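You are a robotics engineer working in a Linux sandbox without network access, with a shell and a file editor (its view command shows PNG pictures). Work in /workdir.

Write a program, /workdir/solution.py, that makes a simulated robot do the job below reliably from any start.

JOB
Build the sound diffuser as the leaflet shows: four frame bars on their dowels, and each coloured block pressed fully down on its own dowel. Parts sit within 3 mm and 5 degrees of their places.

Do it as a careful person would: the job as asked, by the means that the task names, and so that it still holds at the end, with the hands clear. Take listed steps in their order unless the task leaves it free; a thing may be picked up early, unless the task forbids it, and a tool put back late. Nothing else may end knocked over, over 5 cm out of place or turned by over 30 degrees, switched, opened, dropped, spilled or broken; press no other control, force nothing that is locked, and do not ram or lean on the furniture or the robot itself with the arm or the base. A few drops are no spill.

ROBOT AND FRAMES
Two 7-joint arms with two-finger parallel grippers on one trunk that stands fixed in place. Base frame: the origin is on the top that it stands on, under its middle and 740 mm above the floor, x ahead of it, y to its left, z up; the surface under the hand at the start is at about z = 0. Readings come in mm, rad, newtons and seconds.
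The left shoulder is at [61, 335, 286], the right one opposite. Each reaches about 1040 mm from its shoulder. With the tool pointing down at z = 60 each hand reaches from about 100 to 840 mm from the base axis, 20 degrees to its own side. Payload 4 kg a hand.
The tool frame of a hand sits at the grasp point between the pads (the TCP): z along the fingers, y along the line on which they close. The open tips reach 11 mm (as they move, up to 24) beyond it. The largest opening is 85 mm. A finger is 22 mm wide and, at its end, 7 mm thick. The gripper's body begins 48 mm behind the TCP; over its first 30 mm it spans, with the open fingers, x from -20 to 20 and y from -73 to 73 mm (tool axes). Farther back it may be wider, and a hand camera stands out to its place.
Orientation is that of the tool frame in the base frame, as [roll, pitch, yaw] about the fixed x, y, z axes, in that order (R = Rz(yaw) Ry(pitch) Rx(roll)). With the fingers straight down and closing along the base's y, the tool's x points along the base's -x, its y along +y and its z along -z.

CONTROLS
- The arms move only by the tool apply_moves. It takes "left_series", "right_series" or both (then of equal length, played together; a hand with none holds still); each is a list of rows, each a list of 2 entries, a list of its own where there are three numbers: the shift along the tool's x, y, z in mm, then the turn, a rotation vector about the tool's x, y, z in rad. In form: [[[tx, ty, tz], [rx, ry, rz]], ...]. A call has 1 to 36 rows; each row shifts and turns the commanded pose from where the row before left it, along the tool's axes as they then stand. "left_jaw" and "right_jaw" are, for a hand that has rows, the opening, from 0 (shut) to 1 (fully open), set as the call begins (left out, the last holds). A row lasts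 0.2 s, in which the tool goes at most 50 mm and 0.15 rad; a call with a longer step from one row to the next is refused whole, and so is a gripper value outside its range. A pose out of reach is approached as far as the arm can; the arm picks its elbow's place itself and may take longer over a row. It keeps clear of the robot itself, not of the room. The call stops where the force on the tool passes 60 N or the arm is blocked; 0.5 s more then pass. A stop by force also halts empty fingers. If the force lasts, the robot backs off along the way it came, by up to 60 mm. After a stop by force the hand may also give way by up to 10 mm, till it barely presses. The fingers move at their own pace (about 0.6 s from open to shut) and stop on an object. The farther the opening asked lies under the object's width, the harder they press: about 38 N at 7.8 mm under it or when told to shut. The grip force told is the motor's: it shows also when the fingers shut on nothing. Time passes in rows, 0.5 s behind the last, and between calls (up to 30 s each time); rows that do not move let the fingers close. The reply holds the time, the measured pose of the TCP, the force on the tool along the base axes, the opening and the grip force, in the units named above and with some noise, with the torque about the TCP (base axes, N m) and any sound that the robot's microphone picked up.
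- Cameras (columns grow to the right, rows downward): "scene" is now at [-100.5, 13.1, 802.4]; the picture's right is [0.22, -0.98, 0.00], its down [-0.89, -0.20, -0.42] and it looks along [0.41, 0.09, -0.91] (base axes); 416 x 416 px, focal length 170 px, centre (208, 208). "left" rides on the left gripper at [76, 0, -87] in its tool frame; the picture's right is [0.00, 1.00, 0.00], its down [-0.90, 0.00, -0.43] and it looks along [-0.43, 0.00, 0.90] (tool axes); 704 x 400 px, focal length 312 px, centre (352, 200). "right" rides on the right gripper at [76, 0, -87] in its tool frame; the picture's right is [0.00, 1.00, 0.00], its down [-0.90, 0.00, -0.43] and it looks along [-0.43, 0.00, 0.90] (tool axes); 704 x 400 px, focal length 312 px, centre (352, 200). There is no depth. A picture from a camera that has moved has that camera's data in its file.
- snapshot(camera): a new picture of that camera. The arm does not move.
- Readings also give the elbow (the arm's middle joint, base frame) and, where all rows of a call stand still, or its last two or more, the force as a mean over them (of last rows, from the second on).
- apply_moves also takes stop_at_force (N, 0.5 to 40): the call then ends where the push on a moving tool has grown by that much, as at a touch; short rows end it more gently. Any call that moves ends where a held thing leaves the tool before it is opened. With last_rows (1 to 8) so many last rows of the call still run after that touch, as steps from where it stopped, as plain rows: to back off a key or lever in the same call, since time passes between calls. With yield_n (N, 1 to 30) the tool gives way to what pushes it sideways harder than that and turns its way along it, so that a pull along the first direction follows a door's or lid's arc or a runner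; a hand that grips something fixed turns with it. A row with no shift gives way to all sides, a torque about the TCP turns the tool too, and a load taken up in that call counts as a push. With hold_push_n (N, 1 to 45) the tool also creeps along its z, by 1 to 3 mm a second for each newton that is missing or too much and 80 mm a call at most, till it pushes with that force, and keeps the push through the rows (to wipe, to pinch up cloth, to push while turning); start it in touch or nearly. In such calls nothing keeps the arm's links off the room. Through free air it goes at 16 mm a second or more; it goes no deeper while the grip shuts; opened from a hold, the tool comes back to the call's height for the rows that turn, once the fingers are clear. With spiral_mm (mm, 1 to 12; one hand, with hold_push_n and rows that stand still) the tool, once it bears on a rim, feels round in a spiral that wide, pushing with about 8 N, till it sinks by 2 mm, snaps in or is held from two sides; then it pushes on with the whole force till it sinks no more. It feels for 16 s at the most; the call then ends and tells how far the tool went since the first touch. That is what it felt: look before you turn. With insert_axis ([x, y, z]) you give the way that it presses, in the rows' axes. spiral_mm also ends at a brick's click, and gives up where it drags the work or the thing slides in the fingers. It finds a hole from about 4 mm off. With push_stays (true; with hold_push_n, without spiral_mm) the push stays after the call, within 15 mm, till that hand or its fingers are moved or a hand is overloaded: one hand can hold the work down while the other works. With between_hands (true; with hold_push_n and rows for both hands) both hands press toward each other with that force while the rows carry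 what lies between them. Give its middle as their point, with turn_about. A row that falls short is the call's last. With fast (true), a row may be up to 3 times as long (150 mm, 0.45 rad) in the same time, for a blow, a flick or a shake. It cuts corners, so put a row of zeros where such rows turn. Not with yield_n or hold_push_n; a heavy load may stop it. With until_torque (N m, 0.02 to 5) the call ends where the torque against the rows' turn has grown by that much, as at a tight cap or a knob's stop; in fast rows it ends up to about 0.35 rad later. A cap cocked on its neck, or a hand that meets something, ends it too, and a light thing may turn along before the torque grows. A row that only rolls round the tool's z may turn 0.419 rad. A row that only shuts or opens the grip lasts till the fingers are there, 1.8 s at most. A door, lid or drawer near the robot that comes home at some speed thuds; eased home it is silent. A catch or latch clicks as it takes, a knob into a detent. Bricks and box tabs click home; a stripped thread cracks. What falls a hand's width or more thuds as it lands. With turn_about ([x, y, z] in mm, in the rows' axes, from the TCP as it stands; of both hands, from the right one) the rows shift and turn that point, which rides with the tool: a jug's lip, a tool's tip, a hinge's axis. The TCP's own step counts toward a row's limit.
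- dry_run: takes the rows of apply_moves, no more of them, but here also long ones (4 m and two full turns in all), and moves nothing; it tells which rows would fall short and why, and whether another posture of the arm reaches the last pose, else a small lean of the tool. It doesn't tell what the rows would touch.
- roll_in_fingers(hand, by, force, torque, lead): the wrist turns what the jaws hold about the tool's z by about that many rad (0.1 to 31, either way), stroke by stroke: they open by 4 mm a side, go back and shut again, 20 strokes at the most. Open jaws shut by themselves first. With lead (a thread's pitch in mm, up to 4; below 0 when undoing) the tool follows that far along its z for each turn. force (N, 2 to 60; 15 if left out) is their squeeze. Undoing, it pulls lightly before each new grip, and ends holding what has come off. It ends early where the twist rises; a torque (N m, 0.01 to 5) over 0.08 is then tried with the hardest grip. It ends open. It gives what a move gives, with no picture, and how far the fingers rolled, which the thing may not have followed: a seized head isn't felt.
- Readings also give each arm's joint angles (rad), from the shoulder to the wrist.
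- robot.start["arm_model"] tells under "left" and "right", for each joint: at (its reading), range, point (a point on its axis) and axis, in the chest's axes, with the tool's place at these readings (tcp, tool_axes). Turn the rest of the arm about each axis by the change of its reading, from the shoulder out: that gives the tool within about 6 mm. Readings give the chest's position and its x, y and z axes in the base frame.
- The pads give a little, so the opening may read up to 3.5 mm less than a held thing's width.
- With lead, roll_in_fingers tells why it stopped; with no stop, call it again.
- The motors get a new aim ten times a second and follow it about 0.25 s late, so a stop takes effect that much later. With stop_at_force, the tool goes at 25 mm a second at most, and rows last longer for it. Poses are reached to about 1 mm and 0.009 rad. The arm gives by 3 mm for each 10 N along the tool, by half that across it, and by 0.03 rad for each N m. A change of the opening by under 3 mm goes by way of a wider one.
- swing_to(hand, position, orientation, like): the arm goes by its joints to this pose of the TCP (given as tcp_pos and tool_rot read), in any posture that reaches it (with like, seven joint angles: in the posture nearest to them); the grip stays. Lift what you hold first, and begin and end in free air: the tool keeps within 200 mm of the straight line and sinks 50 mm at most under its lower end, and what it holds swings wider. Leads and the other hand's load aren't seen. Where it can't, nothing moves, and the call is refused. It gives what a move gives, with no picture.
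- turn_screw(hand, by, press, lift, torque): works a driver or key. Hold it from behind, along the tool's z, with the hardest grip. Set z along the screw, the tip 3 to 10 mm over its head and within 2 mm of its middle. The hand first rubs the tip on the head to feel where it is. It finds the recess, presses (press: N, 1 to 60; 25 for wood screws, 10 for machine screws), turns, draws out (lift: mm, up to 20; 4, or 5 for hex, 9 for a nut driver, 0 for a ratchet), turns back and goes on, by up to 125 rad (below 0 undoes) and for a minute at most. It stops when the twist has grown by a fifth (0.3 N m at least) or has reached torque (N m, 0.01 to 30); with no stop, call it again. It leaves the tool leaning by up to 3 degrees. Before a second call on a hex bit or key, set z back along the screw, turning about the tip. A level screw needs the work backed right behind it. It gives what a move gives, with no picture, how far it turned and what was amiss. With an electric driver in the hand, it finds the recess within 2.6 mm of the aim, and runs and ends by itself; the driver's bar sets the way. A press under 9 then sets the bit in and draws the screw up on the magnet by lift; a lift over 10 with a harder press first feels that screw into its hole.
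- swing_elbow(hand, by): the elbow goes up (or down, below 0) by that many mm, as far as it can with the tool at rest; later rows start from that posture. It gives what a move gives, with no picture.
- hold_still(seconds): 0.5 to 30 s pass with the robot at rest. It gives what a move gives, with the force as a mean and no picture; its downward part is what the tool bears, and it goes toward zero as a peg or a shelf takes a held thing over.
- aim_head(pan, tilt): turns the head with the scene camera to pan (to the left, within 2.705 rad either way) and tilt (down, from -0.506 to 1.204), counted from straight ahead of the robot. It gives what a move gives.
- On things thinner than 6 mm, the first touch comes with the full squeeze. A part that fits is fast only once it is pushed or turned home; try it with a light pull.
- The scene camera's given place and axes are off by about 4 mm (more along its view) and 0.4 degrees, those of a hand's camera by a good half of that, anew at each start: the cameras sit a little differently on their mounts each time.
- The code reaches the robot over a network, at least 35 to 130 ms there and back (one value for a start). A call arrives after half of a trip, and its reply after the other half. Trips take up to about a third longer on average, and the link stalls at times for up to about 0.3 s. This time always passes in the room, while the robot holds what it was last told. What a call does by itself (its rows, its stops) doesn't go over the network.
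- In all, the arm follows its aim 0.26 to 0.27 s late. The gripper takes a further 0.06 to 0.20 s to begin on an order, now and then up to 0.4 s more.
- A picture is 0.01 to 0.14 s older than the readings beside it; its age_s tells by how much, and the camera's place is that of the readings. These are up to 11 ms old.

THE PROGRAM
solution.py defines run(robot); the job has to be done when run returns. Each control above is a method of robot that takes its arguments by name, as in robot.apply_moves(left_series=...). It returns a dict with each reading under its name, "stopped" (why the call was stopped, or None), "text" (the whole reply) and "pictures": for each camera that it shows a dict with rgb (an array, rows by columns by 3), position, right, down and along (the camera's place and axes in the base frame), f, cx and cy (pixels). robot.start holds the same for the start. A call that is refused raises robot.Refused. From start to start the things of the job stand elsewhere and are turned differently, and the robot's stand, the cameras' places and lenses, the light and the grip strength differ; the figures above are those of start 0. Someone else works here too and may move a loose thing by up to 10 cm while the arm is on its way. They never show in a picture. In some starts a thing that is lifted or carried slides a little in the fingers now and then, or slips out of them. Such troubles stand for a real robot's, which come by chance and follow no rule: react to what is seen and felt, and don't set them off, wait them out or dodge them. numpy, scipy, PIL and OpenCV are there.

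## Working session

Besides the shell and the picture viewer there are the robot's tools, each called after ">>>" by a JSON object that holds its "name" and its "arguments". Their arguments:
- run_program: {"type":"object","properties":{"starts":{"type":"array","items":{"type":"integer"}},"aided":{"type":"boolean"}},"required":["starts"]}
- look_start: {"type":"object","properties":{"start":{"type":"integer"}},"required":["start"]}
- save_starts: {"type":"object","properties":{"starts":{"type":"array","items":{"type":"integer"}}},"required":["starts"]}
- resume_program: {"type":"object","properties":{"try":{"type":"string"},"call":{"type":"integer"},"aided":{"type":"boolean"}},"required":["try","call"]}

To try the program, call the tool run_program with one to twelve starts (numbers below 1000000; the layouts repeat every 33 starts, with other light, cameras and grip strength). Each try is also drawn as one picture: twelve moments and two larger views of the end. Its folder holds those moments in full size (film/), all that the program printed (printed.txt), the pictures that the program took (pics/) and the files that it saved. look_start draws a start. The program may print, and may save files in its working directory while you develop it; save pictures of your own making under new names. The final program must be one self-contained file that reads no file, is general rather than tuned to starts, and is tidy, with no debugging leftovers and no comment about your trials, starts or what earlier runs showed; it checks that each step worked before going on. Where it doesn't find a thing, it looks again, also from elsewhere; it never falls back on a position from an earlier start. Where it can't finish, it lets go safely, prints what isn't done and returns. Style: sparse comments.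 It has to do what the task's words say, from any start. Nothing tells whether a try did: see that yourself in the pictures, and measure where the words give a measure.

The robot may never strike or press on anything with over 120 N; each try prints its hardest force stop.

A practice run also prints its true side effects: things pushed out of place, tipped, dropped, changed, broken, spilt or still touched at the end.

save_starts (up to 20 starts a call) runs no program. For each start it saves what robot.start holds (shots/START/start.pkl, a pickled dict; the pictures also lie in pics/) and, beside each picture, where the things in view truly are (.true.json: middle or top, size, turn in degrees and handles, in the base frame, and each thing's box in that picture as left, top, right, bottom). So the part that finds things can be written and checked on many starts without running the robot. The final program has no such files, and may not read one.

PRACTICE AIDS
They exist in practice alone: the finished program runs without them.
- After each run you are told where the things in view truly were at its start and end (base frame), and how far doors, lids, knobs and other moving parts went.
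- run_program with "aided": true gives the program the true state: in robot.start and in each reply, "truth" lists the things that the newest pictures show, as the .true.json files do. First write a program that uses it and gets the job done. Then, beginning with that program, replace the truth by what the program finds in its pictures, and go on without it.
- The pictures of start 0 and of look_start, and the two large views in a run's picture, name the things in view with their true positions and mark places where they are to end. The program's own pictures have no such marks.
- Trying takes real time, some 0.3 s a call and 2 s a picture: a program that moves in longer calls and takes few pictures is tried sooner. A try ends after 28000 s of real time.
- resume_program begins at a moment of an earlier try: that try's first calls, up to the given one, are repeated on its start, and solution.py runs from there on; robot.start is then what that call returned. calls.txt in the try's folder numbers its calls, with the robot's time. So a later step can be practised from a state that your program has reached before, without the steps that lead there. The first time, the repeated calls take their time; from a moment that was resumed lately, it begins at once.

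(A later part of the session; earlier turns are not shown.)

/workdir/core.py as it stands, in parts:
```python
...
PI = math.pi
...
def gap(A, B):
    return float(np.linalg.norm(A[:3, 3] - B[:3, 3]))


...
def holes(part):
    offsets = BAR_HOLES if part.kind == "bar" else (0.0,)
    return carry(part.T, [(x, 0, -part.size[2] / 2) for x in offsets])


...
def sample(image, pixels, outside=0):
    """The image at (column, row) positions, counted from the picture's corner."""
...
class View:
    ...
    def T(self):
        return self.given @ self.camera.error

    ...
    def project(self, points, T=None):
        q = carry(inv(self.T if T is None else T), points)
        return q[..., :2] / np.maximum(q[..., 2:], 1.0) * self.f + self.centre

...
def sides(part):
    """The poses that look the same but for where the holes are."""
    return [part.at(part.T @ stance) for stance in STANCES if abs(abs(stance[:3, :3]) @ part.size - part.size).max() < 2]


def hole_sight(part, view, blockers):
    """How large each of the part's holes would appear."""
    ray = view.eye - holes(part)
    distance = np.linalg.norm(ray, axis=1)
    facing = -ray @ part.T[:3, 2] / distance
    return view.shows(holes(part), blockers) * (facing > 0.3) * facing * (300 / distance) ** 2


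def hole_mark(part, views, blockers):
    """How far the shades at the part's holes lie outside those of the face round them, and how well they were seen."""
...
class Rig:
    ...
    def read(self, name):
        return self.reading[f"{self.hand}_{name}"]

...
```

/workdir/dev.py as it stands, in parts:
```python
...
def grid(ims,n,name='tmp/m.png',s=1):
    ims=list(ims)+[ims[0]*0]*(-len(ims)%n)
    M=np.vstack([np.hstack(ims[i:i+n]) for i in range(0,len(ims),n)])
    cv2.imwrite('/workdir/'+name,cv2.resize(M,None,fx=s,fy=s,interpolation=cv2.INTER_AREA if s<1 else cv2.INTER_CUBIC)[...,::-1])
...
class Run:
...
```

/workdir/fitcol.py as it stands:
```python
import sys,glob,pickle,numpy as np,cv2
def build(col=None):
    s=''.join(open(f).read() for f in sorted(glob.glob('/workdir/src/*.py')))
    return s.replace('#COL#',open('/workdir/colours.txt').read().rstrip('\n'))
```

```bash
cd /workdir && sed -n 311,604p src/g_job.py
```

```text
        return (self.cheapest([p for p in parts if p.kind == kind and flips_needed(p) == 0], self.board_targets)
                or self.cheapest(parts, lambda p: self.table_targets(p, max(0, flips_needed(p) - 1)))
                or self.cheapest(parts, lambda p: self.table_targets(p, flips_needed(p))))

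    def put_aside(self, part):
        return self.cheapest([part], lambda p: self.table_targets(p, flips_needed(p), False)) or self.push(part)

    def make_room(self, part, move, depth=2):
        """A plan that takes away a loose part which stands in the way of this move of the part."""
        bench, loose = self.bench, self.bench.loose
        near = sorted(bench.others(part), key=lambda p: part.distance(p.middle))

        def works_without(count):
            bench.loose = [part] + near[count:]
            plan = move(part)
            bench.loose = loose
            return plan is not None

        if not (depth and near and works_without(len(near))):
            return None
        blocker = next(p for count, p in enumerate(near, 1) if works_without(count))
        return self.put_aside(blocker) or self.make_room(blocker, self.put_aside, depth - 1)

    def moves(self, kind):
        """The moves that would bring the leaflet's step on, the most direct first; None where there is none."""
        due = [p for p in self.bench.loose if p.kind == kind]
        yield self.carry_on([p for p in self.bench.loose if not rests(p) or p.top > SAFE_HEIGHT], kind)
        yield self.carry_on(due, kind)
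        yield from map(self.push, due)
        for part in due:
            yield self.make_room(part, lambda p: self.carry_on([p], kind) or self.push(p))

    def choose_drop(self, kind):
        """Where the part that is already in the hand goes."""
        rig = self.rig
        part = rig.held.at(rig.tool @ rig.held.T)
        options = [self.board_targets(part)] * (part.kind == kind and not self.regrip)
        options += [self.table_targets(part, flips, ahead) for ahead in (True, False) for flips in range(3)]
        for give, targets in itertools.product((GIVE, 10 * GIVE), options):
            obstacles = self.bench.obstacles(clutter=True, give=give)
            if (drop := best_drop(rig.hand, rig.held, targets, obstacles)) and (give == GIVE or drop[1].place is None):
                return Plan(drop[0], rig.hand, part, rig.tool, 0, drop[1])
        raise Setback(f"there is no room to put the {part.kind} part down")

    def choose_pick(self, kind):
        """The best move that the robot's own check finds within reach."""
        rig, bench = self.rig, self.bench
        while bench.unsure:
            if (part := bench.unsure.pop()) in bench.loose:
                bench.find_holes(part)
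        for _ in range(8):
            if not (plan := next(filter(None, self.moves(kind)), None)):
                break
            rig.use(plan.hand)
            first, second = (hover(tool, plan.held, rig.safe_height) for tool in (plan.pick, plan.drop))
            self.banned.append((plan.hand, plan.pick))
            if rig.can_follow([*route(rig.hand, rig.aim, first, None, rig.safe_height), plan.pick, first,
                               *route(rig.hand, first, second, plan.held, rig.safe_height), plan.drop]):
                return plan
            note("BANNED")  #D
        self.banned.clear()
        self.idle += PATIENCE // 5
        raise Setback(f"no {kind} part can be taken")

    def grasp(self, plan):
        rig, bench, part = self.rig, self.bench, plan.part
        rig.travel(rig.over(backed_off(plan.pick, 45), 10), opening=grip_width(plan.held) + plan.room)
        bench.track_part(part, rig.look())
        rig.move(backed_off(part.T @ inv(plan.held.T), 45))
        bench.track_part(part, rig.look())
        grasp = part.T @ inv(plan.held.T)
        rig.move(backed_off(grasp, 36))
        if not rig.bring((0, 0, 0), grasp[:3, 3], stop_at_force=5):
            if gap(rig.tool, grasp) > 4:
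                raise Setback("the fingers met something on the way down")
            rig.move(raised(rig.aim, 1.5))
        rig.set_jaws(0)
        rig.held = part.at(squared(inv(rig.tool) @ part.T))
        if not rig.holds():
            rig.held = None
            rig.set_jaws(rig.read("width") + 2 * plan.room)
            raise Setback(f"the fingers did not close on the {part.kind} part")
        bench.loose.remove(part)
        bench.faint = [other for other in bench.faint if other is not part]
        self.banned.pop()
        self.regrip = False

    def lift(self, plan):
        rig = self.rig
        if not rests(plan.part) and not rig.move(backed_off(rig.aim, 15), stop_at_force=6):
            rig.check_hold()
            self.release()
            raise Setback(f"the {plan.part.kind} part is stuck")
        rig.rise()
        rig.check_hold()

    def sight(self, plan):
        """Looks at the held part and the board. Gives the tool pose that seats the part, and the seat."""
        rig, bench, place = self.rig, self.bench, PLACES[plan.place]
        rig.check_hold()
        view = rig.look()
        bench.track_held(view)
        board = bench.track_board(view, rig.held.at(view.tool @ rig.held.T))
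        seat = carry(board, holes(place).mean(0)) - view.tool[:3, :3] @ SIGHT_BIAS
        target = min(turns(bench.placed(place)), key=lambda T: angle(T, plan.target))
        tool = level(target @ inv(rig.held.T))
        tool = pose(seat - carry(tool, holes(rig.held).mean(0))) @ tool
        if angle(rig.held.T, plan.held.T) + gap(rig.held.T, plan.held.T) / 60 > 0.07:
            cramped = pose_cost(rig.hand, tool, rig.held, RELEASE_ROOM, bench.obstacles(give=GIVE)) == math.inf
            if cramped or grip_depth(rig.held) < 8:
                self.regrip = True
                raise Setback(f"the {place.kind} part has slid too far in the fingers")
        return tool, seat

    def height(self, seat):
        return carry(self.rig.tool, holes(self.rig.held).mean(0))[2] - seat[2]

    def tap(self, spot):
        """Taps the part down round a spot that it bears on. Gives the shift at which it sinks in, or None."""
        rig, foot = self.rig, holes(self.rig.held).mean(0)
        spot = spot + (0, 0, self.height(spot))
        for radius, turn in [(0, 0)] + TAPS:
            shift = np.array([radius * math.cos(turn), radius * math.sin(turn), 0])
            above = rig.placing(foot, spot + shift + (0, 0, 3))
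            rig.move(raised(rig.aim, max(0, (above - rig.aim)[2, 3])), above, raised(above, -9), step=3)
            rig.check_hold()
            note("  tap", shift, self.height(spot), rig.read("wrist_force"))  #D
            if self.height(spot) < -3 and rig.read("wrist_force")[2] < 9:
                return shift
        return None

    def lower(self, place, seat):
        """Lowers the part from just over its neighbours. Tells whether it has got onto its dowel."""
        rig, foot = self.rig, holes(self.rig.held).mean(0)
        entry, away = way_in(place, self.bench.filled)
        away = self.bench.board[:3, :3] @ away
        for lift in (10, 6, 3):
            if not rig.bring(foot, seat + away + (0, 0, entry + lift), stop_at_force=8):
                return False
        note("  off", carry(rig.tool, foot) - seat - away - (0, 0, entry + 3))  #D
        rig.heard = ""
        stages = [away + (0, 0, 13)] + [np.array([0, 0, 12])] * int(away.any()) + [np.array([0, 0, 3])]
        for _ in range(4):
            while rig.bring(foot, seat + stages[0], stop_at_force=8) and len(stages) > 1:
                stages.pop(0)
            rig.check_hold()
            note("  down", self.height(seat), rig.heard, rig.read("wrist_force"))  #D
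            if self.height(seat) < 6.5 or "snap" in rig.heard:
                return True
            if self.height(seat) > entry + 5 or (shift := self.tap(seat + stages[0])) is None:
                break
            seat = seat + shift
            stages = [stage for stage in stages if stage[2] < self.height(seat)] or stages[-1:]
        return False

    def press(self, index, seat):
        """Presses the part home, lets go and makes sure that it sits."""
        rig, snapped = self.rig, False
        for push in (7, 7, 9, 10):
            rig.move(raised(rig.aim, rig.measured()[2, 3] - push - rig.aim[2, 3]), step=3)
            note("  press", self.height(seat), rig.heard, rig.read("wrist_force"), rig.read("moment"))  #D
            snapped = "snap" in rig.heard and self.height(seat) < 2.5
            bar_down = PLACES[index].kind == "bar" and self.height(seat) < 2.5 and rig.read("wrist_force")[2] > 4
            if snapped or bar_down or self.height(seat) < -5 or not rig.holds():
                break
        rig.move(raised(rig.aim, rig.measured()[2, 3] - 0.5 - rig.aim[2, 3]), step=4)
        note("  RESID", rig.hand, rig.held.kind, rig.tool[:3, :3].T @ (carry(rig.tool, holes(rig.held).mean(0)) - seat), 0, rig.read("wrist_force"))  #D
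        self.release()
        if not snapped and not self.bench.confirm(index):
            raise Setback(f"the {PLACES[index].kind} part does not sit")
        self.bench.filled.append(index)

    def insert(self, plan):
        rig, place = self.rig, PLACES[plan.place]
        entry = way_in(place, self.bench.filled)[0]
        rig.travel(rig.over(plan.drop))
        goal, seat = self.sight(plan)
        for _ in range(2):
            rig.move(raised(goal, entry + 22))
            goal, seat = self.sight(plan)
            if angle(goal, rig.tool) > 0.009:
                rig.move(raised(goal, entry + 14))
            if self.lower(place, seat):
                return self.press(plan.place, seat)
            rig.move(raised(rig.aim, goal[2, 3] + entry + 14 - rig.aim[2, 3]), step=10)
        self.regrip = True
        raise Setback(f"the {place.kind} part did not go onto its dowel")

    def release(self):
        self.rig.set_jaws(grip_width(self.rig.held) + RELEASE_ROOM)
        self.rig.held = None
        self.rig.rise()

    def set_aside(self, plan):
        rig, bench = self.rig, self.bench
        rig.travel(rig.over(plan.drop))
        bench.track_held(rig.look())
        goal = level(plan.target @ inv(rig.held.T))
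        rig.move(raised(goal, 30))
        rig.move(raised(goal, -25), step=3, stop_at_force=3)
        rig.check_hold()
        part = plan.part.at(plan.target)
        bench.loose.append(part)
        bench.mind_height()
        self.release()
        bench.latest = [rig.look()]
        bench.track_part(part, bench.latest[0])
        bench.unsure += [part] * self.regrip

    def shove(self, plan):
        rig, bench, part = self.rig, self.bench, plan.part
        back = pose(SHOVE_ROOM * (plan.pick - plan.drop)[:3, 3] / gap(plan.pick, plan.drop))
        rig.travel(rig.over(plan.pick), opening=0)
        bench.track_part(part, rig.look())
        start = back @ part.T @ inv(plan.held.T)
        rig.move(raised(start, 100))
        if not rig.move(start, stop_at_force=5):
            raise Setback("the fingers met something on the way down")
        rig.move(plan.drop, stop_at_force=6)
        part.T = pose((rig.tool - plan.pick)[:3, 3] * (1, 1, 0)) @ part.T
        rig.move(back @ rig.aim)
        rig.rise()
        bench.look_again(part.middle)

    def advance(self):
        """One move toward the end of the leaflet's current step."""
        rig, bench = self.rig, self.bench
        bench.mind_height()
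        kind, holding = PLACES[bench.open_places()[0]].kind, rig.held is not None
        plan = self.choose_drop(kind) if holding else self.choose_pick(kind)
        note("PLAN", plan.part.kind + "(push)" * isinstance(plan, Shove), plan.hand, plan.part.middle.round(), plan.place, plan.target[:3, 3].round(), round(plan.cost, 1), heading(plan.pick), heading(plan.drop), plan.held.middle, plan.room, "ON DOWEL" * int(plan.on_dowel))  #D
        if isinstance(plan, Shove):
            return self.shove(plan)
        if not holding:
            self.grasp(plan)
            if plan.on_dowel:
                rig.heard = ""
                return self.press(plan.place, holes(bench.placed(PLACES[plan.place])).mean(0))
            self.lift(plan)
        return self.set_aside(plan) if plan.place is None else self.insert(plan)

    def clear_hand(self):
        """Lifts the hand clear of the parts, empty unless it holds its part properly."""
        rig = self.rig
        if rig.held and not rig.holds():
            rig.held = None
            rig.set_jaws(rig.read("width") + RELEASE_ROOM)
        rig.rise()

    def build(self):
        """Works till all parts are seen to sit. Gives up once many moves in a row bring no progress."""
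        rig, bench = self.rig, self.bench
        rig.begin()
        bench.survey()
        most, trouble = 0, None
        while self.idle < PATIENCE:
            try:
                if trouble:
                    trouble = None
                    self.clear_hand()
                    bench.look_again(rig.tool[:3, 3])
                if bench.open_places():
                    self.advance()
                else:
                    bench.inspect()
                    if not bench.open_places():
                        return
                    raise Setback("a part does not sit")
            except Setback as why:
                note("SETBACK", why)  #D
                print(str(why).replace("the ", "").replace(" part", "")[:40], end="; ")  #D
                trouble = why
            most, self.idle = (len(bench.filled), 0) if len(bench.filled) > most else (most, self.idle + 1)
        raise trouble or Setback("no headway was made")

    def withdraw(self):
        """Sets down what the hand may still hold and parks it."""
        self.clear_hand()
        if self.rig.held:
            self.set_aside(self.choose_drop(None))
        self.rig.park()


def run(robot):
    job = Job(robot)
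    inject(job)  #D
    for stage in (job.build, job.withdraw):
        try:
            stage()
        except Setback as why:
            print("Stopped:", why)
    left = [PLACES[i].kind for i in job.bench.open_places()]
    print("Not fitted: " + ", ".join(left) if left else "All parts are fitted.")
    dump(job)  #D
```

```bash
cd /workdir && cat lg.sh t12.py dev.py; ./lg.sh 021_start50 'holes|SETBACK|refound|PLAN' 220 | head -40; ls runs | tail -40 | tr '\n' ' '
```

```text
#!/bin/bash
# lg.sh run pattern
grep -E "${2:-^PLAN|SETBACK|INJECT|refound|gone|holes|SLIP|BANNED}" /workdir/runs/$1/log.txt | sed -e 's/array//g; s/  */ /g; s/\[ /[/g; s/\.\([] ,]\)/\1/g' | cut -c1-${3:-150}
from t11 import *
rows=[]
for pat in sys.argv[1:]:
    for R,pic,p,nx in cases(pat):
        V=[R[i] for i in range(pic-3,pic+2)]
        bl=[q for q in nx.loose if q is not p]+nx.built
        print(pat,pic,p.kind,p.middle.round(),[(round(s.T[2,2]),np.round(hole_mark(s,V,bl),3).tolist()) for s in sides(p)])
import sys,glob,pickle,numpy as np,cv2,time
from fitcol import build
if open('/workdir/core.py').read()!=build():open('/workdir/core.py','w').write(build())
import core;core.note=lambda *a:None
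from core import *
from col0 import truth
np.set_printoptions(precision=2,suppress=True,linewidth=170)
def load(i):
    D=pickle.load(open(f'/workdir/data/s{i}.pkl','rb'))
    cams={h:Camera(h) for h in HANDS};V=[]
    for p in D['shots']:
        v=View(p,cams[p['hand']],p['state'][p['hand']+'_width'],arm_links(D['start']['arm_model'],p['state']));v.tag=p['tag'];v.hand=p['hand'];V.append(v)
    for h in HANDS:cams[h].table=table_colour([v for v in V if v.hand==h and v.tag=='survey'])
    T=[]
    for t in truth(D):
        k=t['name'].split()[0];k={'frame':'bar','diffuser':'board'}.get(k,k)
        T.append(Box(flat(*t['centre'][:2],SIZE[k][2]/2,np.radians(t['yaw'])),SIZE[k],k))
    return V,cams,T
IDS=[0,1,3,4,10,12,13,15,17,25,26,32]
PAL={'table':(120,110,60),'board':(255,0,255),'bar':(200,40,40),'white':(255,255,255),'orange':(255,160,0),'teal':(0,220,220),'black':(0,0,255)}
def oddsim(v): return (sum(v.odds[k][...,None]*np.array(c) for k,c in PAL.items())*(.35+.65*v.clear[...,None])).astype(np.uint8)
def grid(ims,n,name='tmp/m.png',s=1):
    ims=list(ims)+[ims[0]*0]*(-len(ims)%n)
    M=np.vstack([np.hstack(ims[i:i+n]) for i in range(0,len(ims),n)])
    cv2.imwrite('/workdir/'+name,cv2.resize(M,None,fx=s,fy=s,interpolation=cv2.INTER_AREA if s<1 else cv2.INTER_CUBIC)[...,::-1])
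def fitcolours(sets):
    rng=np.random.default_rng(0);X={k:[] for k in PAL}
    for V,T in sets:
        for v in V:
            lab=np.zeros((400,704),np.uint8);K=list(PAL)
            for t in sorted(T,key=lambda t:-np.linalg.norm(t.middle-v.eye)-1000*(t.kind=='board')):
                m=v.cover([t]).astype(np.uint8);lab[cv2.dilate(m,np.ones((5,5)))>0]=9;lab[cv2.erode(m,np.ones((5,5)))>0]=K.index(t.kind)
            r,u=np.mgrid[:400,:704];d=np.stack([(u-351.5)/v.f,(r-199.5)/v.f,np.ones_like(u)],-1)@v.T[:3,:3].T;P=v.eye-d*(v.eye[2]/d[...,2:])
            by=[t for t in T if t.kind=='board'][0].middle[1]
            lab[(lab==0)&~((P[...,0]>30)&(P[...,0]<460)&(P[...,1]>by-330)&(P[...,1]<by+300))]=9
            lab[v.clear<1]=9;F=log_colour(v.rgb)-v.camera.table
            for j,k in enumerate(K):
                x=F[lab==j]
                if len(x)>50:X[k].append(x[rng.integers(len(x),size=200)])
    out=''
    for k in PAL:
        x=np.vstack(X[k]).astype(float);w=np.ones(len(x))
        for it in range(30):
            m=w@x/w.sum();C=((x-m).T*w)@(x-m)/w.sum();d2=((x-m)@np.linalg.inv(C)*(x-m)).sum(1);w=10/(7+d2)*(d2<30)
        s=np.sqrt(np.diag(C));R=C/np.outer(s,s);f=lambda a,n:tuple(round(float(q),n) for q in a)
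        out+=f'    "{k}": ({f(m,3)}, {f(s,3)}, {f([R[0,1],R[0,2],R[1,2]],2)}),\n'
    open('/workdir/colours.txt','w').write(out);print(out)
class Run:
    def __init__(s,pat):
        s.dir=sorted(glob.glob(f'/workdir/runs/{pat}' if 'start' in pat else f'/workdir/runs/{pat}*'))[-1];s.D=pickle.load(open(s.dir+'/views.pkl','rb'));s.cams={h:Camera(h) for h in HANDS}
        for h,(e,t) in s.D['cams'].items():s.cams[h].error,s.cams[h].table=e,t
        s.n=len(s.D['views'])
    def __getitem__(s,i):
        d=s.D['views'][i];g=d['given']
        p=dict(rgb=cv2.imdecode(d['jpg'],1),f=d['f'],cx=352,cy=200,position=g[:3,3],right=g[:3,0],down=g[:3,1],along=g[:3,2])
        v=View(p,s.cams[d['hand']],d['reading'][d['hand']+'_width'],arm_links(s.D['model'],d['reading']));v.hand=d['hand'];v.reading=d['reading']
        st=d['state'] or s.D['views'][i-1]['state'];v.board,v.filled=st['board'],st['filled'];v.loose=[Box(*b) for b in st['loose']];v.leaflets=[Box(*b) for b in st['leaflets']]
        v.held=st['held'] and Box(*st['held']);v.load=[v.held.at(v.tool@v.held.T)] if v.held else []
        v.built=[b.at(v.board@b.T) for b in assembly(v.filled).boxes] if v.board is not None else []
        return v
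def draw(v,boxes,im=None,col=(0,255,0)):
    im=v.rgb.copy() if im is None else im
    for b in boxes:
        c=b.corners()
        if carry(inv(v.T),c)[:,2].min()<10:continue
        p=np.round((v.project(c)-.5)*8).astype(int)
        for i in range(8):
            for j in(1,2,4):
                if not i&j:cv2.line(im,tuple(p[i]),tuple(p[i|j]),col,1,cv2.LINE_AA,3)
    return im
def rv(T):return 1000*Rotation.from_matrix(T[:3,:3]).as_rotvec()
def showfit(v,T,sh,bl,im=None,reach=1.5):
    im=cv2.resize(v.rgb,None,fx=2,fy=2,interpolation=cv2.INTER_CUBIC) if im is None else im
    p,t,d=sh.edges(T,v,bl);w=carry(T,p);n,o,st,r=find_edges(v,w,t@T[:3,:3].T,d,reach);px=v.project(w)
    for a,b,s_ in zip(px,px+n*o[:,None],st):
        f=lambda a:tuple(np.round((2*a-.5)*8).astype(int))
        cv2.line(im,f(a),f(b),(255,0,0),1,cv2.LINE_AA,3);cv2.circle(im,f(a),8,(0,255,0) if s_>.2 else(0,0,255),-1,cv2.LINE_AA,3)
    return im
PLAN bar right [227 -206 9] 0 [392 111 29] 2.8 (3.13, -0.3) (1.61, -0.3) [0.66 0 21.79] 16.0 
PLAN bar left [396 460 9] 2 [225 88 29] 3.1 (3.13, -0.15) (1.61, -0.15) [13.19 0 18.72] 16.0 
PLAN bar left [328 374 9] 3 [319 15 29] 3.3 (-3.01, -0.15) (-3.11, -0.15) [-25.37 0 24.55] 16.0 
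SETBACK the bar part slipped out
refound [('bar', ([378, 391, 9]), ([0, 1, 0]), np.float64(0.93))] {'bar': 1}
 holes bar [0 -1 1 -0] [0.04 0 0.04 0.04] [0 3.75 0 0 ]
 holes bar [0 -1 1 -0] [0.03 0 0.04 0.04] [1.1 5.28 0 0 ]
 holes bar [0 -1 1 -0] [0.03 0 0.04 0.01] [1.1 7.78 0 0.82]
PLAN bar left [265 -146 9] 3 [318 16 29] 3.3 (3.13, -0.15) (-3.11, -0.15) [-25.37 0 24.55] 16.0 
PLAN bar right [378 391 9] 1 [295 184 29] 4.9 (0.51, -0.45) (0.04, -0.45) [-10.73 -0 28.52] 16.0 
SETBACK the bar part did not go onto its dowel
refound [] {}
PLAN bar right [271 185 260] None [337 -193 9] 3.7 (2.61, -0.0) (3.14, -0.45) [-9.57 -0.04 29.75] 0 
 holes bar [1 0 0 -1] [0.04 0.04 0.04 0.01] [0 0 0 0.91]
 holes bar [1 0 0 -1] [0.04 0.04 0.01 0 ] [0 0 0.87 2.46]
 holes bar [1 0 0 -1] [0.04 0.54 0.01 0 ] [0 0.85 0.87 4.87]
PLAN bar left [339 -193 9] None [337 -193 84] 4.9 (3.14, 0.45) (-0.0, -1.12) [-0.98 0 22.87] 16.0 
PLAN bar right [337 -193 84] None [436 -193 9] 11.7 (1.57, -1.15) (-1.57, 0.42) [67.09 0 52.72] 16.0 
PLAN bar right [438 -192 9] 1 [298 182 29] 3.3 (-1.58, -0.15) (0.04, -0.15) [-25.37 0 24.55] 16.0 
PLAN white right [455 203 18] 5 [327 154 37] 1.6 (-2.03, 0.15) (-1.53, 0.15) [-1.05 -0 20.33] 16.0 
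PLAN white left [174 -57 18] 6 [255 77 38] 2.0 (2.53, -0.15) (-3.1, -0.15) [1.05 0 20.33] 16.0 
PLAN white left [153 390 18] 4 [367 43 38] 8.1 (3.01, -0.6) (-3.1, -0.6) [6.21 0 30.09] 16.0 
PLAN orange left [458 384 30] 7 [365 119 50] 0.1 (2.8, 0.0) (1.6, -0.0) [0 0 17.71] 16.0 
PLAN orange left [477 22 30] 8 [291 79 50] 0.0 (0.55, 0.0) (0.04, -0.0) [0 0 17.71] 16.0 
SETBACK the orange part slipped out
refound [('orange', ([475, 23, 30]), ([-0, 0, 1]), np.float64(0.91))] {'orange': 1}
 holes orange [1 -1] [0.04 0 ] [0 2.44]
PLAN orange left [475 23 30] 8 [291 79 50] 0.0 (0.55, -0.0) (-3.1, -0.0) [0 0 17.71] 16.0 
PLAN orange right [154 156 30] 9 [250 152 50] 0.5 (-1.31, 0.0) (-3.1, -0.0) [0 0 17.71] 16.0 
PLAN orange left [111 242 30] 10 [256 40 50] 4.8 (1.72, -0.6) (1.61, -0.6) [11.01 0 33.11] 16.0 
PLAN teal left [315 -45 42] 11 [365 81 63] 0.0 (2.34, 0.0) (1.61, -0.0) [0 0 30.21] 16.0 
PLAN teal left [249 -95 42] 13 [288 153 62] 0.0 (2.64, 0.0) (-3.1, -0.0) [0 0 30.21] 16.0 
PLAN teal right [295 259 42] 12 [326 117 62] 1.0 (-0.68, 0.0) (-3.1, -0.0) [0 0 36.21] 16.0 
PLAN teal right [219 270 42] 14 [294 41 62] 2.9 (-1.27, 0.0) (-3.1, -0.0) [0 0 44.21] 16.0 
PLAN black right [385 -73 55] 15 [364 156 75] 0.0 (-1.62, 0.0) (-3.1, -0.0) [0 0 42.71] 16.0 
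PLAN black right [100 -71 55] 16 [331 42 75] 0.1 (-1.44, 0.0) (-3.1, -0.0) [0 0 42.71] 16.0 
PLAN black left [428 264 55] 17 [291 115 75] 3.3 (-1.6, 0.0) (-3.1, -0.0) [0 0 56.71] 16.0 
014_start9 015_start11 015_start14 016_start11 016_start16 016_start18 016_start19 017_start19 017_start20 017_start21 018_start22 018_start23 018_start24 018_start27 018_start28 018_start29 019_start30 019_start31 019_start35 019_start36 019_start37 019_start38 019_start41 019_start42 019_start51 019_start52 019_start53 019_start54 020_start39 020_start40 020_start43 020_start44 020_start53 020_start54 021_start45 021_start46 021_start47 021_start48 021_start49 021_start50 
```

```bash
cd /workdir && grep -h "holes" runs/0{1,2}*/log.txt | cut -c1-200 | tail -80
```

```text
  holes bar [ 1.  0.  0. -1.] [0.04 0.01 0.04 0.  ] [0.   1.04 0.   5.1 ]
  holes bar [ 1.  0.  0. -1.] [0.04 0.01 0.28 0.  ] [0.   1.04 1.06 6.95]
  holes bar [ 1.  0.  0. -1.] [0.04 0.04 0.04 0.  ] [0.   0.   0.   3.74]
  holes bar [ 1.  0.  0. -1.] [0.04 0.01 0.04 0.  ] [0.   1.02 0.   5.58]
  holes bar [ 1.  0.  0. -1.] [0.04 0.01 0.24 0.  ] [0.   1.02 1.13 7.51]
  holes bar [ 1.  0.  0. -1.] [0.04 0.04 0.04 1.14] [0.   0.   0.   3.54]
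  holes white [ 1.  0.  0.  0.  0. -1.] [0.04 0.04 0.04 0.04 0.04 0.  ] [0.   0.   0.   0.   0.   2.17]
  holes white [ 1.  0.  0.  0.  0. -1.] [0.04 0.04 0.01 0.04 0.01 0.  ] [0.   0.   0.47 0.   0.39 2.9 ]
  holes white [ 1.  0.  0.  0.  0. -1.] [0.04 0.01 0.01 0.04 0.01 0.  ] [0.   0.52 0.47 0.   0.72 3.71]
  holes white [ 1.  0.  0.  0.  0. -1.] [0.04 0.01 0.   0.04 0.01 0.  ] [0.   0.52 1.12 0.   0.72 4.56]
  holes white [ 1.  0.  0.  0.  0. -1.] [0.04 0.01 0.   0.01 0.01 0.  ] [0.   0.52 1.13 0.46 0.72 5.73]
  holes bar [ 0.96  0.28 -0.28 -0.96] [0.04 0.04 0.11 0.  ] [0.   0.   1.12 3.87]
  holes white [ 1.  0.  0.  0.  0. -1.] [0.04 0.06 0.04 0.04 0.04 0.  ] [0.   0.24 0.   0.   0.   1.93]
  holes white [ 1.  0.  0.  0.  0. -1.] [0.04 0.07 0.01 0.01 0.04 0.  ] [0.   0.24 0.41 0.43 0.   2.81]
  holes white [ 1.  0.  0.  0.  0. -1.] [0.04 0.25 0.01 0.01 0.04 0.  ] [0.   0.68 0.41 0.82 0.   3.52]
  holes teal [ 1. -1.] [0.04 0.  ] [0.   3.28]
  holes teal [ 0. -0.] [0.04 0.04] [0. 0.]
  holes teal [ 0.02 -0.02] [0.04 0.79] [0.   0.89]
  holes orange [ 1. -1.] [0.04 0.  ] [0.   2.49]
  holes orange [ 1. -1.] [0.04 0.  ] [0.   2.42]
  holes bar [ 1.  0.  0. -1.] [0.04 0.04 0.04 0.  ] [0.   0.   0.   3.66]
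  holes bar [ 1.  0.  0. -1.] [0.04 0.01 0.04 0.  ] [0.   1.   0.   4.83]
  holes bar [ 1.  0.  0. -1.] [0.04 0.01 0.01 0.  ] [0.   1.   0.81 6.76]
  holes orange [ 1. -1.] [0.04 0.  ] [0.   2.38]
  holes bar [ 1.  0.  0. -1.] [0.04 0.04 0.04 0.  ] [0.   0.   0.   3.63]
  holes bar [ 1.  0.  0. -1.] [0.04 0.04 0.01 0.  ] [0.   0.   0.83 5.91]
  holes bar [ 1.  0.  0. -1.] [0.04 0.01 0.01 0.  ] [0.   1.   0.83 8.02]
  holes bar [ 1.  0.  0. -1.] [0.04 0.04 0.04 1.4 ] [0.   0.   0.   3.64]
  holes bar [ 1.  0.  0. -1.] [0.04 0.04 0.04 0.  ] [0.   0.   0.   2.81]
  holes bar [ 1.  0.  0. -1.] [0.04 0.01 0.04 0.  ] [0.   1.08 0.   4.75]
  holes bar [ 1.  0.  0. -1.] [0.04 0.01 0.01 0.  ] [0.   1.08 0.82 6.69]
  holes bar [ 1.  0.  0. -1.] [0.04 0.01 0.04 0.  ] [0.   0.59 0.   7.23]
  holes bar [ 1.  0.  0. -1.] [0.04 0.01 0.01 0.  ] [0.   0.59 0.87 8.48]
  holes teal [ 0. -0.] [0.04 0.21] [0.   0.21]
  holes bar [-1. -0. -0.  1.] [0.   0.01 0.04 0.04] [3.58 0.4  0.   0.  ]
  holes bar [-1. -0. -0.  1.] [0.   0.   0.04 0.04] [5.6  1.46 0.   0.  ]
  holes bar [-1. -0. -0.  1.] [0.   0.   0.01 0.04] [7.61 1.45 0.97 0.  ]
  holes orange [ 1. -1.] [0.04 0.  ] [0.   2.31]
  holes bar [-1. -0. -0.  1.] [1.46 0.04 0.04 0.04] [3.58 0.   0.   0.  ]
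  holes bar [ 0. -1.  1. -0.] [0.04 0.   0.04 0.04] [0.   2.87 0.   0.  ]
  holes bar [ 0. -1.  1. -0.] [0.04 0.   0.04 0.01] [0.   4.53 0.   0.84]
  holes bar [ 0. -1.  1. -0.] [0.01 0.   0.04 0.01] [0.77 5.86 0.   0.84]
  holes bar [-0.  1. -1.  0.] [0.04 0.04 0.   0.04] [0.   0.   3.69 0.  ]
  holes bar [-0.  1. -1.  0.] [0.01 0.04 0.   0.04] [0.82 0.   5.38 0.  ]
  holes bar [-0.  1. -1.  0.] [0.01 0.04 0.   0.01] [0.82 0.   6.7  0.78]
  holes black [ 1. -1.] [0.04 0.  ] [0.  2.3]
  holes orange [ 1. -1.] [0.04 0.  ] [0.   2.41]
  holes bar [ 1.  0.  0. -1.] [0.04 0.04 0.04 0.  ] [0.   0.   0.   2.81]
  holes bar [ 1.  0.  0. -1.] [0.04 0.04 0.04 0.  ] [0.   0.   0.78 4.85]
  holes bar [ 1.  0.  0. -1.] [0.04 0.01 0.04 0.  ] [0.   0.86 0.78 7.14]
  holes teal [ 0. -0.] [0.04 0.04] [0. 0.]
  holes teal [ 0. -0.] [0.54 0.04] [0.64 0.  ]
  holes orange [ 1. -1.] [0.04 0.  ] [0.   2.46]
  holes orange [ 1. -1.] [0.04 0.  ] [0.   2.06]
  holes black [ 1. -1.] [0.04 0.  ] [0.   3.29]
  holes teal [ 0. -0.] [0.04 0.26] [0.   0.19]
  holes teal [ 0. -0.] [0.04 0.04] [0. 0.]
  holes teal [ 0. -0.] [0.04 0.41] [0.   0.61]
  holes teal [ 0. -0.] [0.04 0.02] [0.   0.24]
  holes teal [ 0. -0.] [0.04 0.01] [0.   0.85]
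  holes bar [ 1.  0.  0. -1.] [0.04 0.04 0.04 0.  ] [0.   0.   0.   3.68]
  holes bar [ 1.  0.  0. -1.] [0.04 0.04 0.01 0.  ] [0.   0.   0.94 5.28]
  holes bar [ 1.  0.  0. -1.] [0.04 0.01 0.01 0.  ] [0.   0.93 0.93 7.34]
  holes black [-0.35  0.35] [0.04 0.04] [0. 0.]
  holes black [-0.35  0.35] [0.01 0.04] [0.97 0.  ]
  holes bar [ 1.  0.  0. -1.] [0.04 0.04 0.04 0.  ] [0.   0.   0.   3.86]
  holes bar [ 1.  0.  0. -1.] [0.04 0.01 0.04 0.  ] [0.   0.84 0.   4.84]
  holes bar [ 1.  0.  0. -1.] [0.04 0.01 0.01 0.  ] [0.   0.84 1.05 6.91]
  holes white [ 1.  0.  0.  0.  0. -1.] [0.04 0.04 0.04 0.04 0.04 0.  ] [0.  0.  0.  0.  0.  2.1]
  holes white [ 1.  0.  0.  0.  0. -1.] [0.04 0.04 0.01 0.04 0.01 0.  ] [0.   0.   0.46 0.   0.37 2.97]
  holes white [ 1.  0.  0.  0.  0. -1.] [0.04 0.04 0.01 0.01 0.01 0.  ] [0.   0.   0.92 0.39 0.37 2.97]
  holes white [ 1.  0.  0.  0.  0. -1.] [0.04 0.01 0.01 0.01 0.01 0.  ] [0.   0.38 0.92 0.38 0.82 3.94]
  holes white [ 1.  0.  0.  0.  0. -1.] [0.04 0.01 0.01 0.01 0.01 0.  ] [0.   0.96 0.92 0.38 0.81 4.53]
  holes bar [ 0. -1.  1. -0.] [0.04 0.   0.04 0.04] [0.   3.75 0.   0.  ]
  holes bar [ 0. -1.  1. -0.] [0.03 0.   0.04 0.04] [1.1  5.28 0.   0.  ]
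  holes bar [ 0. -1.  1. -0.] [0.03 0.   0.04 0.01] [1.1  7.78 0.   0.82]
  holes bar [ 1.  0.  0. -1.] [0.04 0.04 0.04 0.01] [0.   0.   0.   0.91]
  holes bar [ 1.  0.  0. -1.] [0.04 0.04 0.01 0.  ] [0.   0.   0.87 2.46]
  holes bar [ 1.  0.  0. -1.] [0.04 0.54 0.01 0.  ] [0.   0.85 0.87 4.87]
  holes orange [ 1. -1.] [0.04 0.  ] [0.   2.44]
```

```bash
cd /workdir && grep -nE "pic |holes|refound" runs/021_start50/log.txt | sed -n '/refound/,+8p' | head -12 | cut -c1-120
cat > t28.py <<'E'
from dev import *
import re
R=Run('021_start50')
L=open(R.dir+'/log.txt').read().splitlines()
pic=None;out=[]
for l in L:
    if l.strip().startswith('pic'):pic=int(l.split()[1])
    if 'holes bar' in l: out.append(pic)
print(out)
v=R[out[1]];nx=R[out[2]+1]
p=min(nx.loose,key=lambda p:np.linalg.norm(p.middle-(378,391,9)))
bl=[q for q in nx.loose if q is not p]+nx.built
ims=[]
for i in out[1:3]:
    v=R[i]
    print([(round(s.T[2,2]),np.round(hole_mark(s,[v],bl),3).tolist()) for s in sides(p)])
    c=v.project(p.middle).astype(int)
    im=cv2.resize(v.rgb,None,fx=4,fy=4,interpolation=cv2.INTER_CUBIC)
    for s in sides(p):
        for h,w in zip(holes(s),hole_sight(s,v,bl)):
            if w>0: cv2.circle(im,tuple((v.project(h)*4).astype(int)),2,(0,255,0),-1)
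    im=np.pad(im,((400,400),(500,500),(0,0)))
    ims.append(im[c[1]*4+400-200:c[1]*4+400+200,c[0]*4:c[0]*4+1000])
grid(ims,1)
E
python t28.py
```

```text
126:refound [('bar', array([378., 391.,   9.]), array([0., 1., 0.]), np.float64(0.93))] {'bar': 1}
127:  holes bar [ 0. -1.  1. -0.] [0.04 0.   0.04 0.04] [0.   3.75 0.   0.  ]
129:    pic 29
130:  holes bar [ 0. -1.  1. -0.] [0.03 0.   0.04 0.04] [1.1  5.28 0.   0.  ]
132:    pic 30
133:  holes bar [ 0. -1.  1. -0.] [0.03 0.   0.04 0.01] [1.1  7.78 0.   0.82]
136:    pic 31
139:    pic 32
146:    pic 33
274:refound [] {}
277:    pic 44
283:    pic 45
[28, 29, 30, 45, 46, 47]
[(1, [0.04, 0.0]), (0, [0.031, 1.105]), (0, [0.04, 0.0]), (-1, [0.004, 1.534])]
[(1, [0.04, 0.0]), (0, [0.04, 0.0]), (0, [0.007, 0.816]), (-1, [0.002, 2.491])]
```

View /workdir/tmp/m.png

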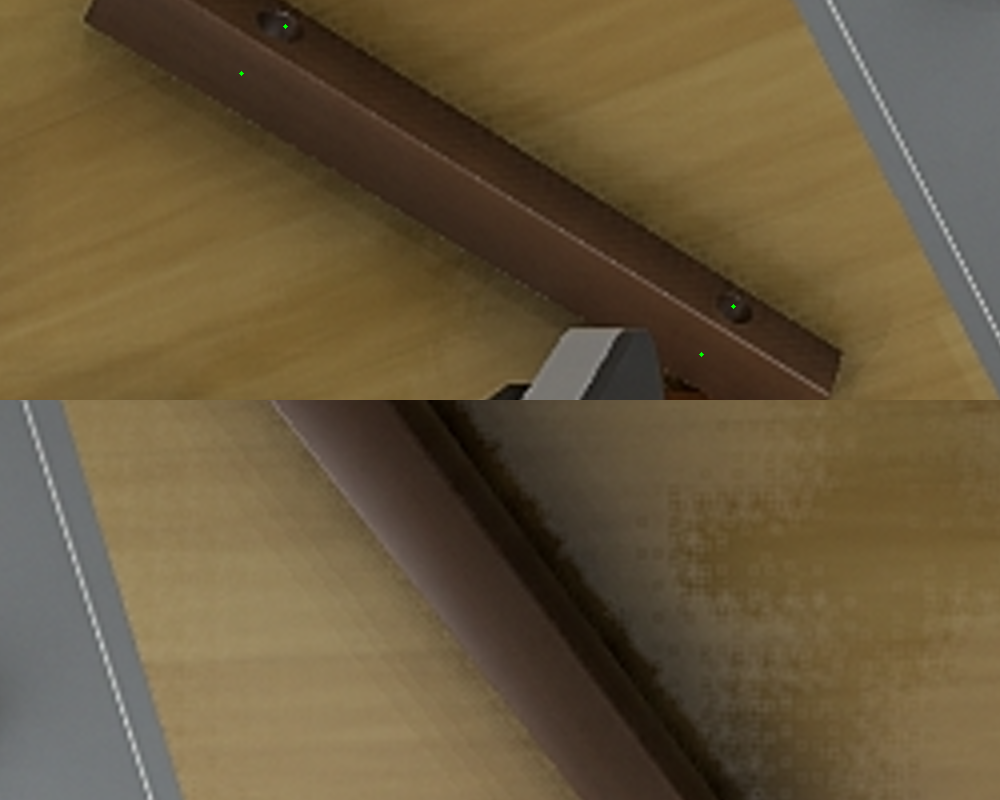

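```bash
cd /workdir && cat > t29.py <<'E'
from dev import *
import re,os
def marks(part,view,blockers):
    spokes = np.array([(math.cos(a), math.sin(a), 0) for a in np.arange(24) * PI / 12]) @ part.T[:3, :3].T
    out=[]
    for hole, weight in zip(holes(part), hole_sight(part, view, blockers)):
        if weight<=0: continue
        rings = hole + np.multiply.outer((1, 2, 3, 6.5), spokes)
        px=sample(view.image, view.project(rings))
        def ex(sh): return np.sqrt(np.mean((sh[:3]-sh[:3].clip(sh[3].min(0),sh[3].max(0)))**2,axis=(0,1)))
        a=ex(np.log(px.mean(-1)+8))
        L=np.log(px+8)
        b=ex(L).max()
        c=ex(np.dstack([L.mean(-1),2*(L[...,0]-L[...,2]),2*(L[...,1]-L[...,2]), 2*(L[...,0]-L[...,1])])).max()
        out.append((weight,a,b,c))
    return out
for d in sorted(glob.glob('runs/0[12]*')):
    if not os.path.exists(d+'/views.pkl') or not os.path.exists(d+'/log.txt') or int(d[5:8])<15: continue
    L=open(d+'/log.txt').read().splitlines()
    if not any('  holes' in l for l in L): continue
    R=Run(d[5:]);pic=None;ev=[]
    for n,l in enumerate(L):
        if l.strip().startswith('pic'):pic=int(l.split()[1])
        if l.startswith('  holes'):
            if ev and ev[-1][0]==l.split()[1] and pic-ev[-1][2]<=1 and not any(x.startswith('PLAN') for x in L[ev[-1][3]:n]): ev[-1][2]=pic;ev[-1][3]=n
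            else: ev.append([l.split()[1],pic,pic,n])
    for kind,a,b,n in ev:
        pl=next((x for x in L[n:] if x.startswith('PLAN')),None)
        if b+1>=R.n: continue
        nx=R[b+1];old=R[max(0,a-4)]
        c=[p for p in nx.loose if p.kind==kind and all(gap(p.T,q.T)>0.5 for q in old.loose)]
        if not c: continue
        p=c[0];bl=[q for q in nx.loose if q is not p]+nx.built
        V=[R[i] for i in range(a-2,b+1)]
        s=[]
        for k,side in enumerate(sides(p)):
            m=np.array([x for v in V for x in marks(side,v,bl)])
            if len(m): s.append(('*' if k==0 else '')+'%.1f:'%m[:,0].sum()+'/'.join('%d'%(1000*np.average(m[:,j],weights=m[:,0])) for j in(1,2,3)))
        print(d[5:],kind,' '.join(s))
E
python t29.py
```

```text
015_start11 bar 0.5:1/9/2 0.8:0/0/0
015_start11 bar *0.8:0/2/5 3.7:0/0/4 0.8:0/0/0
015_start11 bar *1.1:176/214/263 9.6:0/0/2 1.0:0/0/0
015_start11 bar *1.1:2/3/3 5.0:0/0/3 0.7:0/0/3
015_start14 white 1.2:0/0/1 0.3:0/0/0 0.5:0/0/0 0.4:0/0/0 5.8:4/6/5
015_start14 white 0.4:0/0/0 0.8:0/0/3 1.0:0/0/1 0.8:0/0/1 4.8:2/4/4
015_start14 orange 0.2:0/0/3
015_start14 teal 1.1:2/2/6
015_start14 teal 0.8:0/0/0
015_start14 black 4.3:0/0/3
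016_start11 bar 0.3:7/7/8 0.6:0/0/10
016_start11 bar 0.9:1/3/4 1.1:0/0/2 6.7:0/3/1
016_start11 white 1.3:0/0/0 0.3:0/0/1 0.4:0/0/3 1.4:0/1/2
016_start11 orange 0.7:0/1/1
016_start11 orange 0.5:0/5/47
016_start16 bar 1.3:0/0/3 1.2:1/3/0 8.6:0/0/6
016_start16 bar *2.9:1475/1597/1498
016_start16 white 0.7:0/0/0 1.4:0/0/0
016_start16 white *0.4:337/507/405 1.0:0/0/0 0.2:0/0/1
016_start16 black 0.2:9/18/9
016_start16 teal 
016_start18 bar 0.5:0/0/2 0.2:0/0/3
016_start18 bar 2.1:0/0/6 3.4:0/0/1
016_start18 orange 1.3:0/0/7
016_start18 orange 0.6:0/0/17
016_start19 bar 1.2:1/14/19 1.1:0/0/0
016_start19 teal 0.9:0/0/1
016_start19 white *2.4:1355/1524/1374 0.2:0/0/0
016_start19 orange 0.7:0/0/4
016_start19 black 0.4:0/0/5
016_start19 orange 
016_start19 orange 
016_start19 orange 1.1:2/8/21
016_start19 orange 0.6:0/0/0
016_start19 teal *0.6:559/692/569
017_start19 bar *0.9:372/453/329 6.4:0/1/2 1.0:0/0/4
017_start19 bar *0.9:374/461/320 6.6:0/0/1 1.1:0/0/0
017_start19 orange 0.1:0/2/15
017_start19 bar 0.2:0/1/7 1.5:0/0/1
017_start19 bar *1.6:905/994/885
017_start19 bar *3.8:1598/1706/1619
017_start19 bar *2.9:1273/1340/1287
017_start19 bar 0.8:10/9/20 0.7:0/0/4 6.2:0/0/0
017_start19 white 0.8:0/0/1 1.0:0/0/0 0.6:0/0/2 1.8:0/0/2
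017_start19 bar 0.9:0/0/0 1.0:0/0/1 8.3:0/0/4
017_start19 white 0.3:0/0/3 0.5:0/0/0 0.6:0/0/1 1.3:0/0/1
017_start19 teal 0.2:0/1/1
017_start19 teal 0.2:0/0/0
017_start19 teal 0.8:0/0/1
017_start20 bar 
017_start20 bar 1.5:0/0/11 4.4:0/0/2
017_start20 bar 0.6:0/0/0 0.7:0/0/4
017_start20 bar *0.1:139/209/192 0.9:0/0/1
017_start20 bar *1.1:316/431/320 7.0:0/0/1 1.0:0/0/4
017_start20 bar *1.1:268/335/287 7.5:0/0/1 1.0:0/0/1
017_start20 bar *3.5:1181/1245/1194
017_start20 white 0.5:0/0/0 1.1:0/0/0 0.5:0/0/0 0.7:0/0/2 5.7:0/0/0
017_start21 bar *1.1:114/161/123 3.9:0/0/2
017_start21 white 0.4:0/0/2 0.7:0/1/9 3.8:1/2/3
017_start21 teal 0.5:0/0/0
017_start21 teal 0.8:1/1/5
018_start22 orange 0.6:3/11/10
018_start22 orange 2.4:0/3/2
018_start23 bar 1.0:0/0/1 0.8:7/9/5 6.8:0/0/2
018_start23 orange 2.4:0/1/3
018_start24 bar 1.0:0/0/0 0.8:0/0/7 8.0:0/0/2
018_start27 bar 0.6:0/0/0 0.4:0/0/0
018_start27 bar *0.2:1037/1225/1064 0.3:0/0/0
018_start29 teal *0.2:340/380/347
019_start30 bar 1.0:0/0/0 1.5:1/2/2 7.6:0/0/1
019_start35 orange 2.3:0/2/6
019_start38 bar *3.6:1522/1597/1510
019_start38 bar 0.8:0/3/0 0.8:6/15/25 5.9:1/1/2
019_start38 bar 0.8:0/5/6 0.8:0/0/11 6.7:0/1/1
019_start38 black 3.6:0/0/13
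019_start41 orange 1.2:0/0/2
019_start42 bar 1.1:0/0/0 6.9:0/2/1
019_start51 teal *0.6:653/727/668
020_start39 orange 0.4:0/0/2
020_start40 black 3.3:0/1/3
020_start44 teal *0.2:437/542/453
020_start44 teal *0.6:502/632/516
020_start44 teal 0.9:0/0/1
020_start53 bar 0.8:1/2/13 5.9:0/0/0
020_start54 black 0.2:0/1/10
021_start48 bar 0.8:0/0/10 6.4:0/1/1
021_start49 white 1.0:0/0/3 0.9:0/0/1 0.4:0/0/0 0.8:0/0/8 4.5:1/2/4
021_start50 bar 1.1:29/79/400 0.8:1/6/13 7.8:0/0/4
021_start50 bar *0.8:632/678/621 5.8:0/1/4 0.9:0/0/0
021_start50 orange 0.5:0/0/0
```

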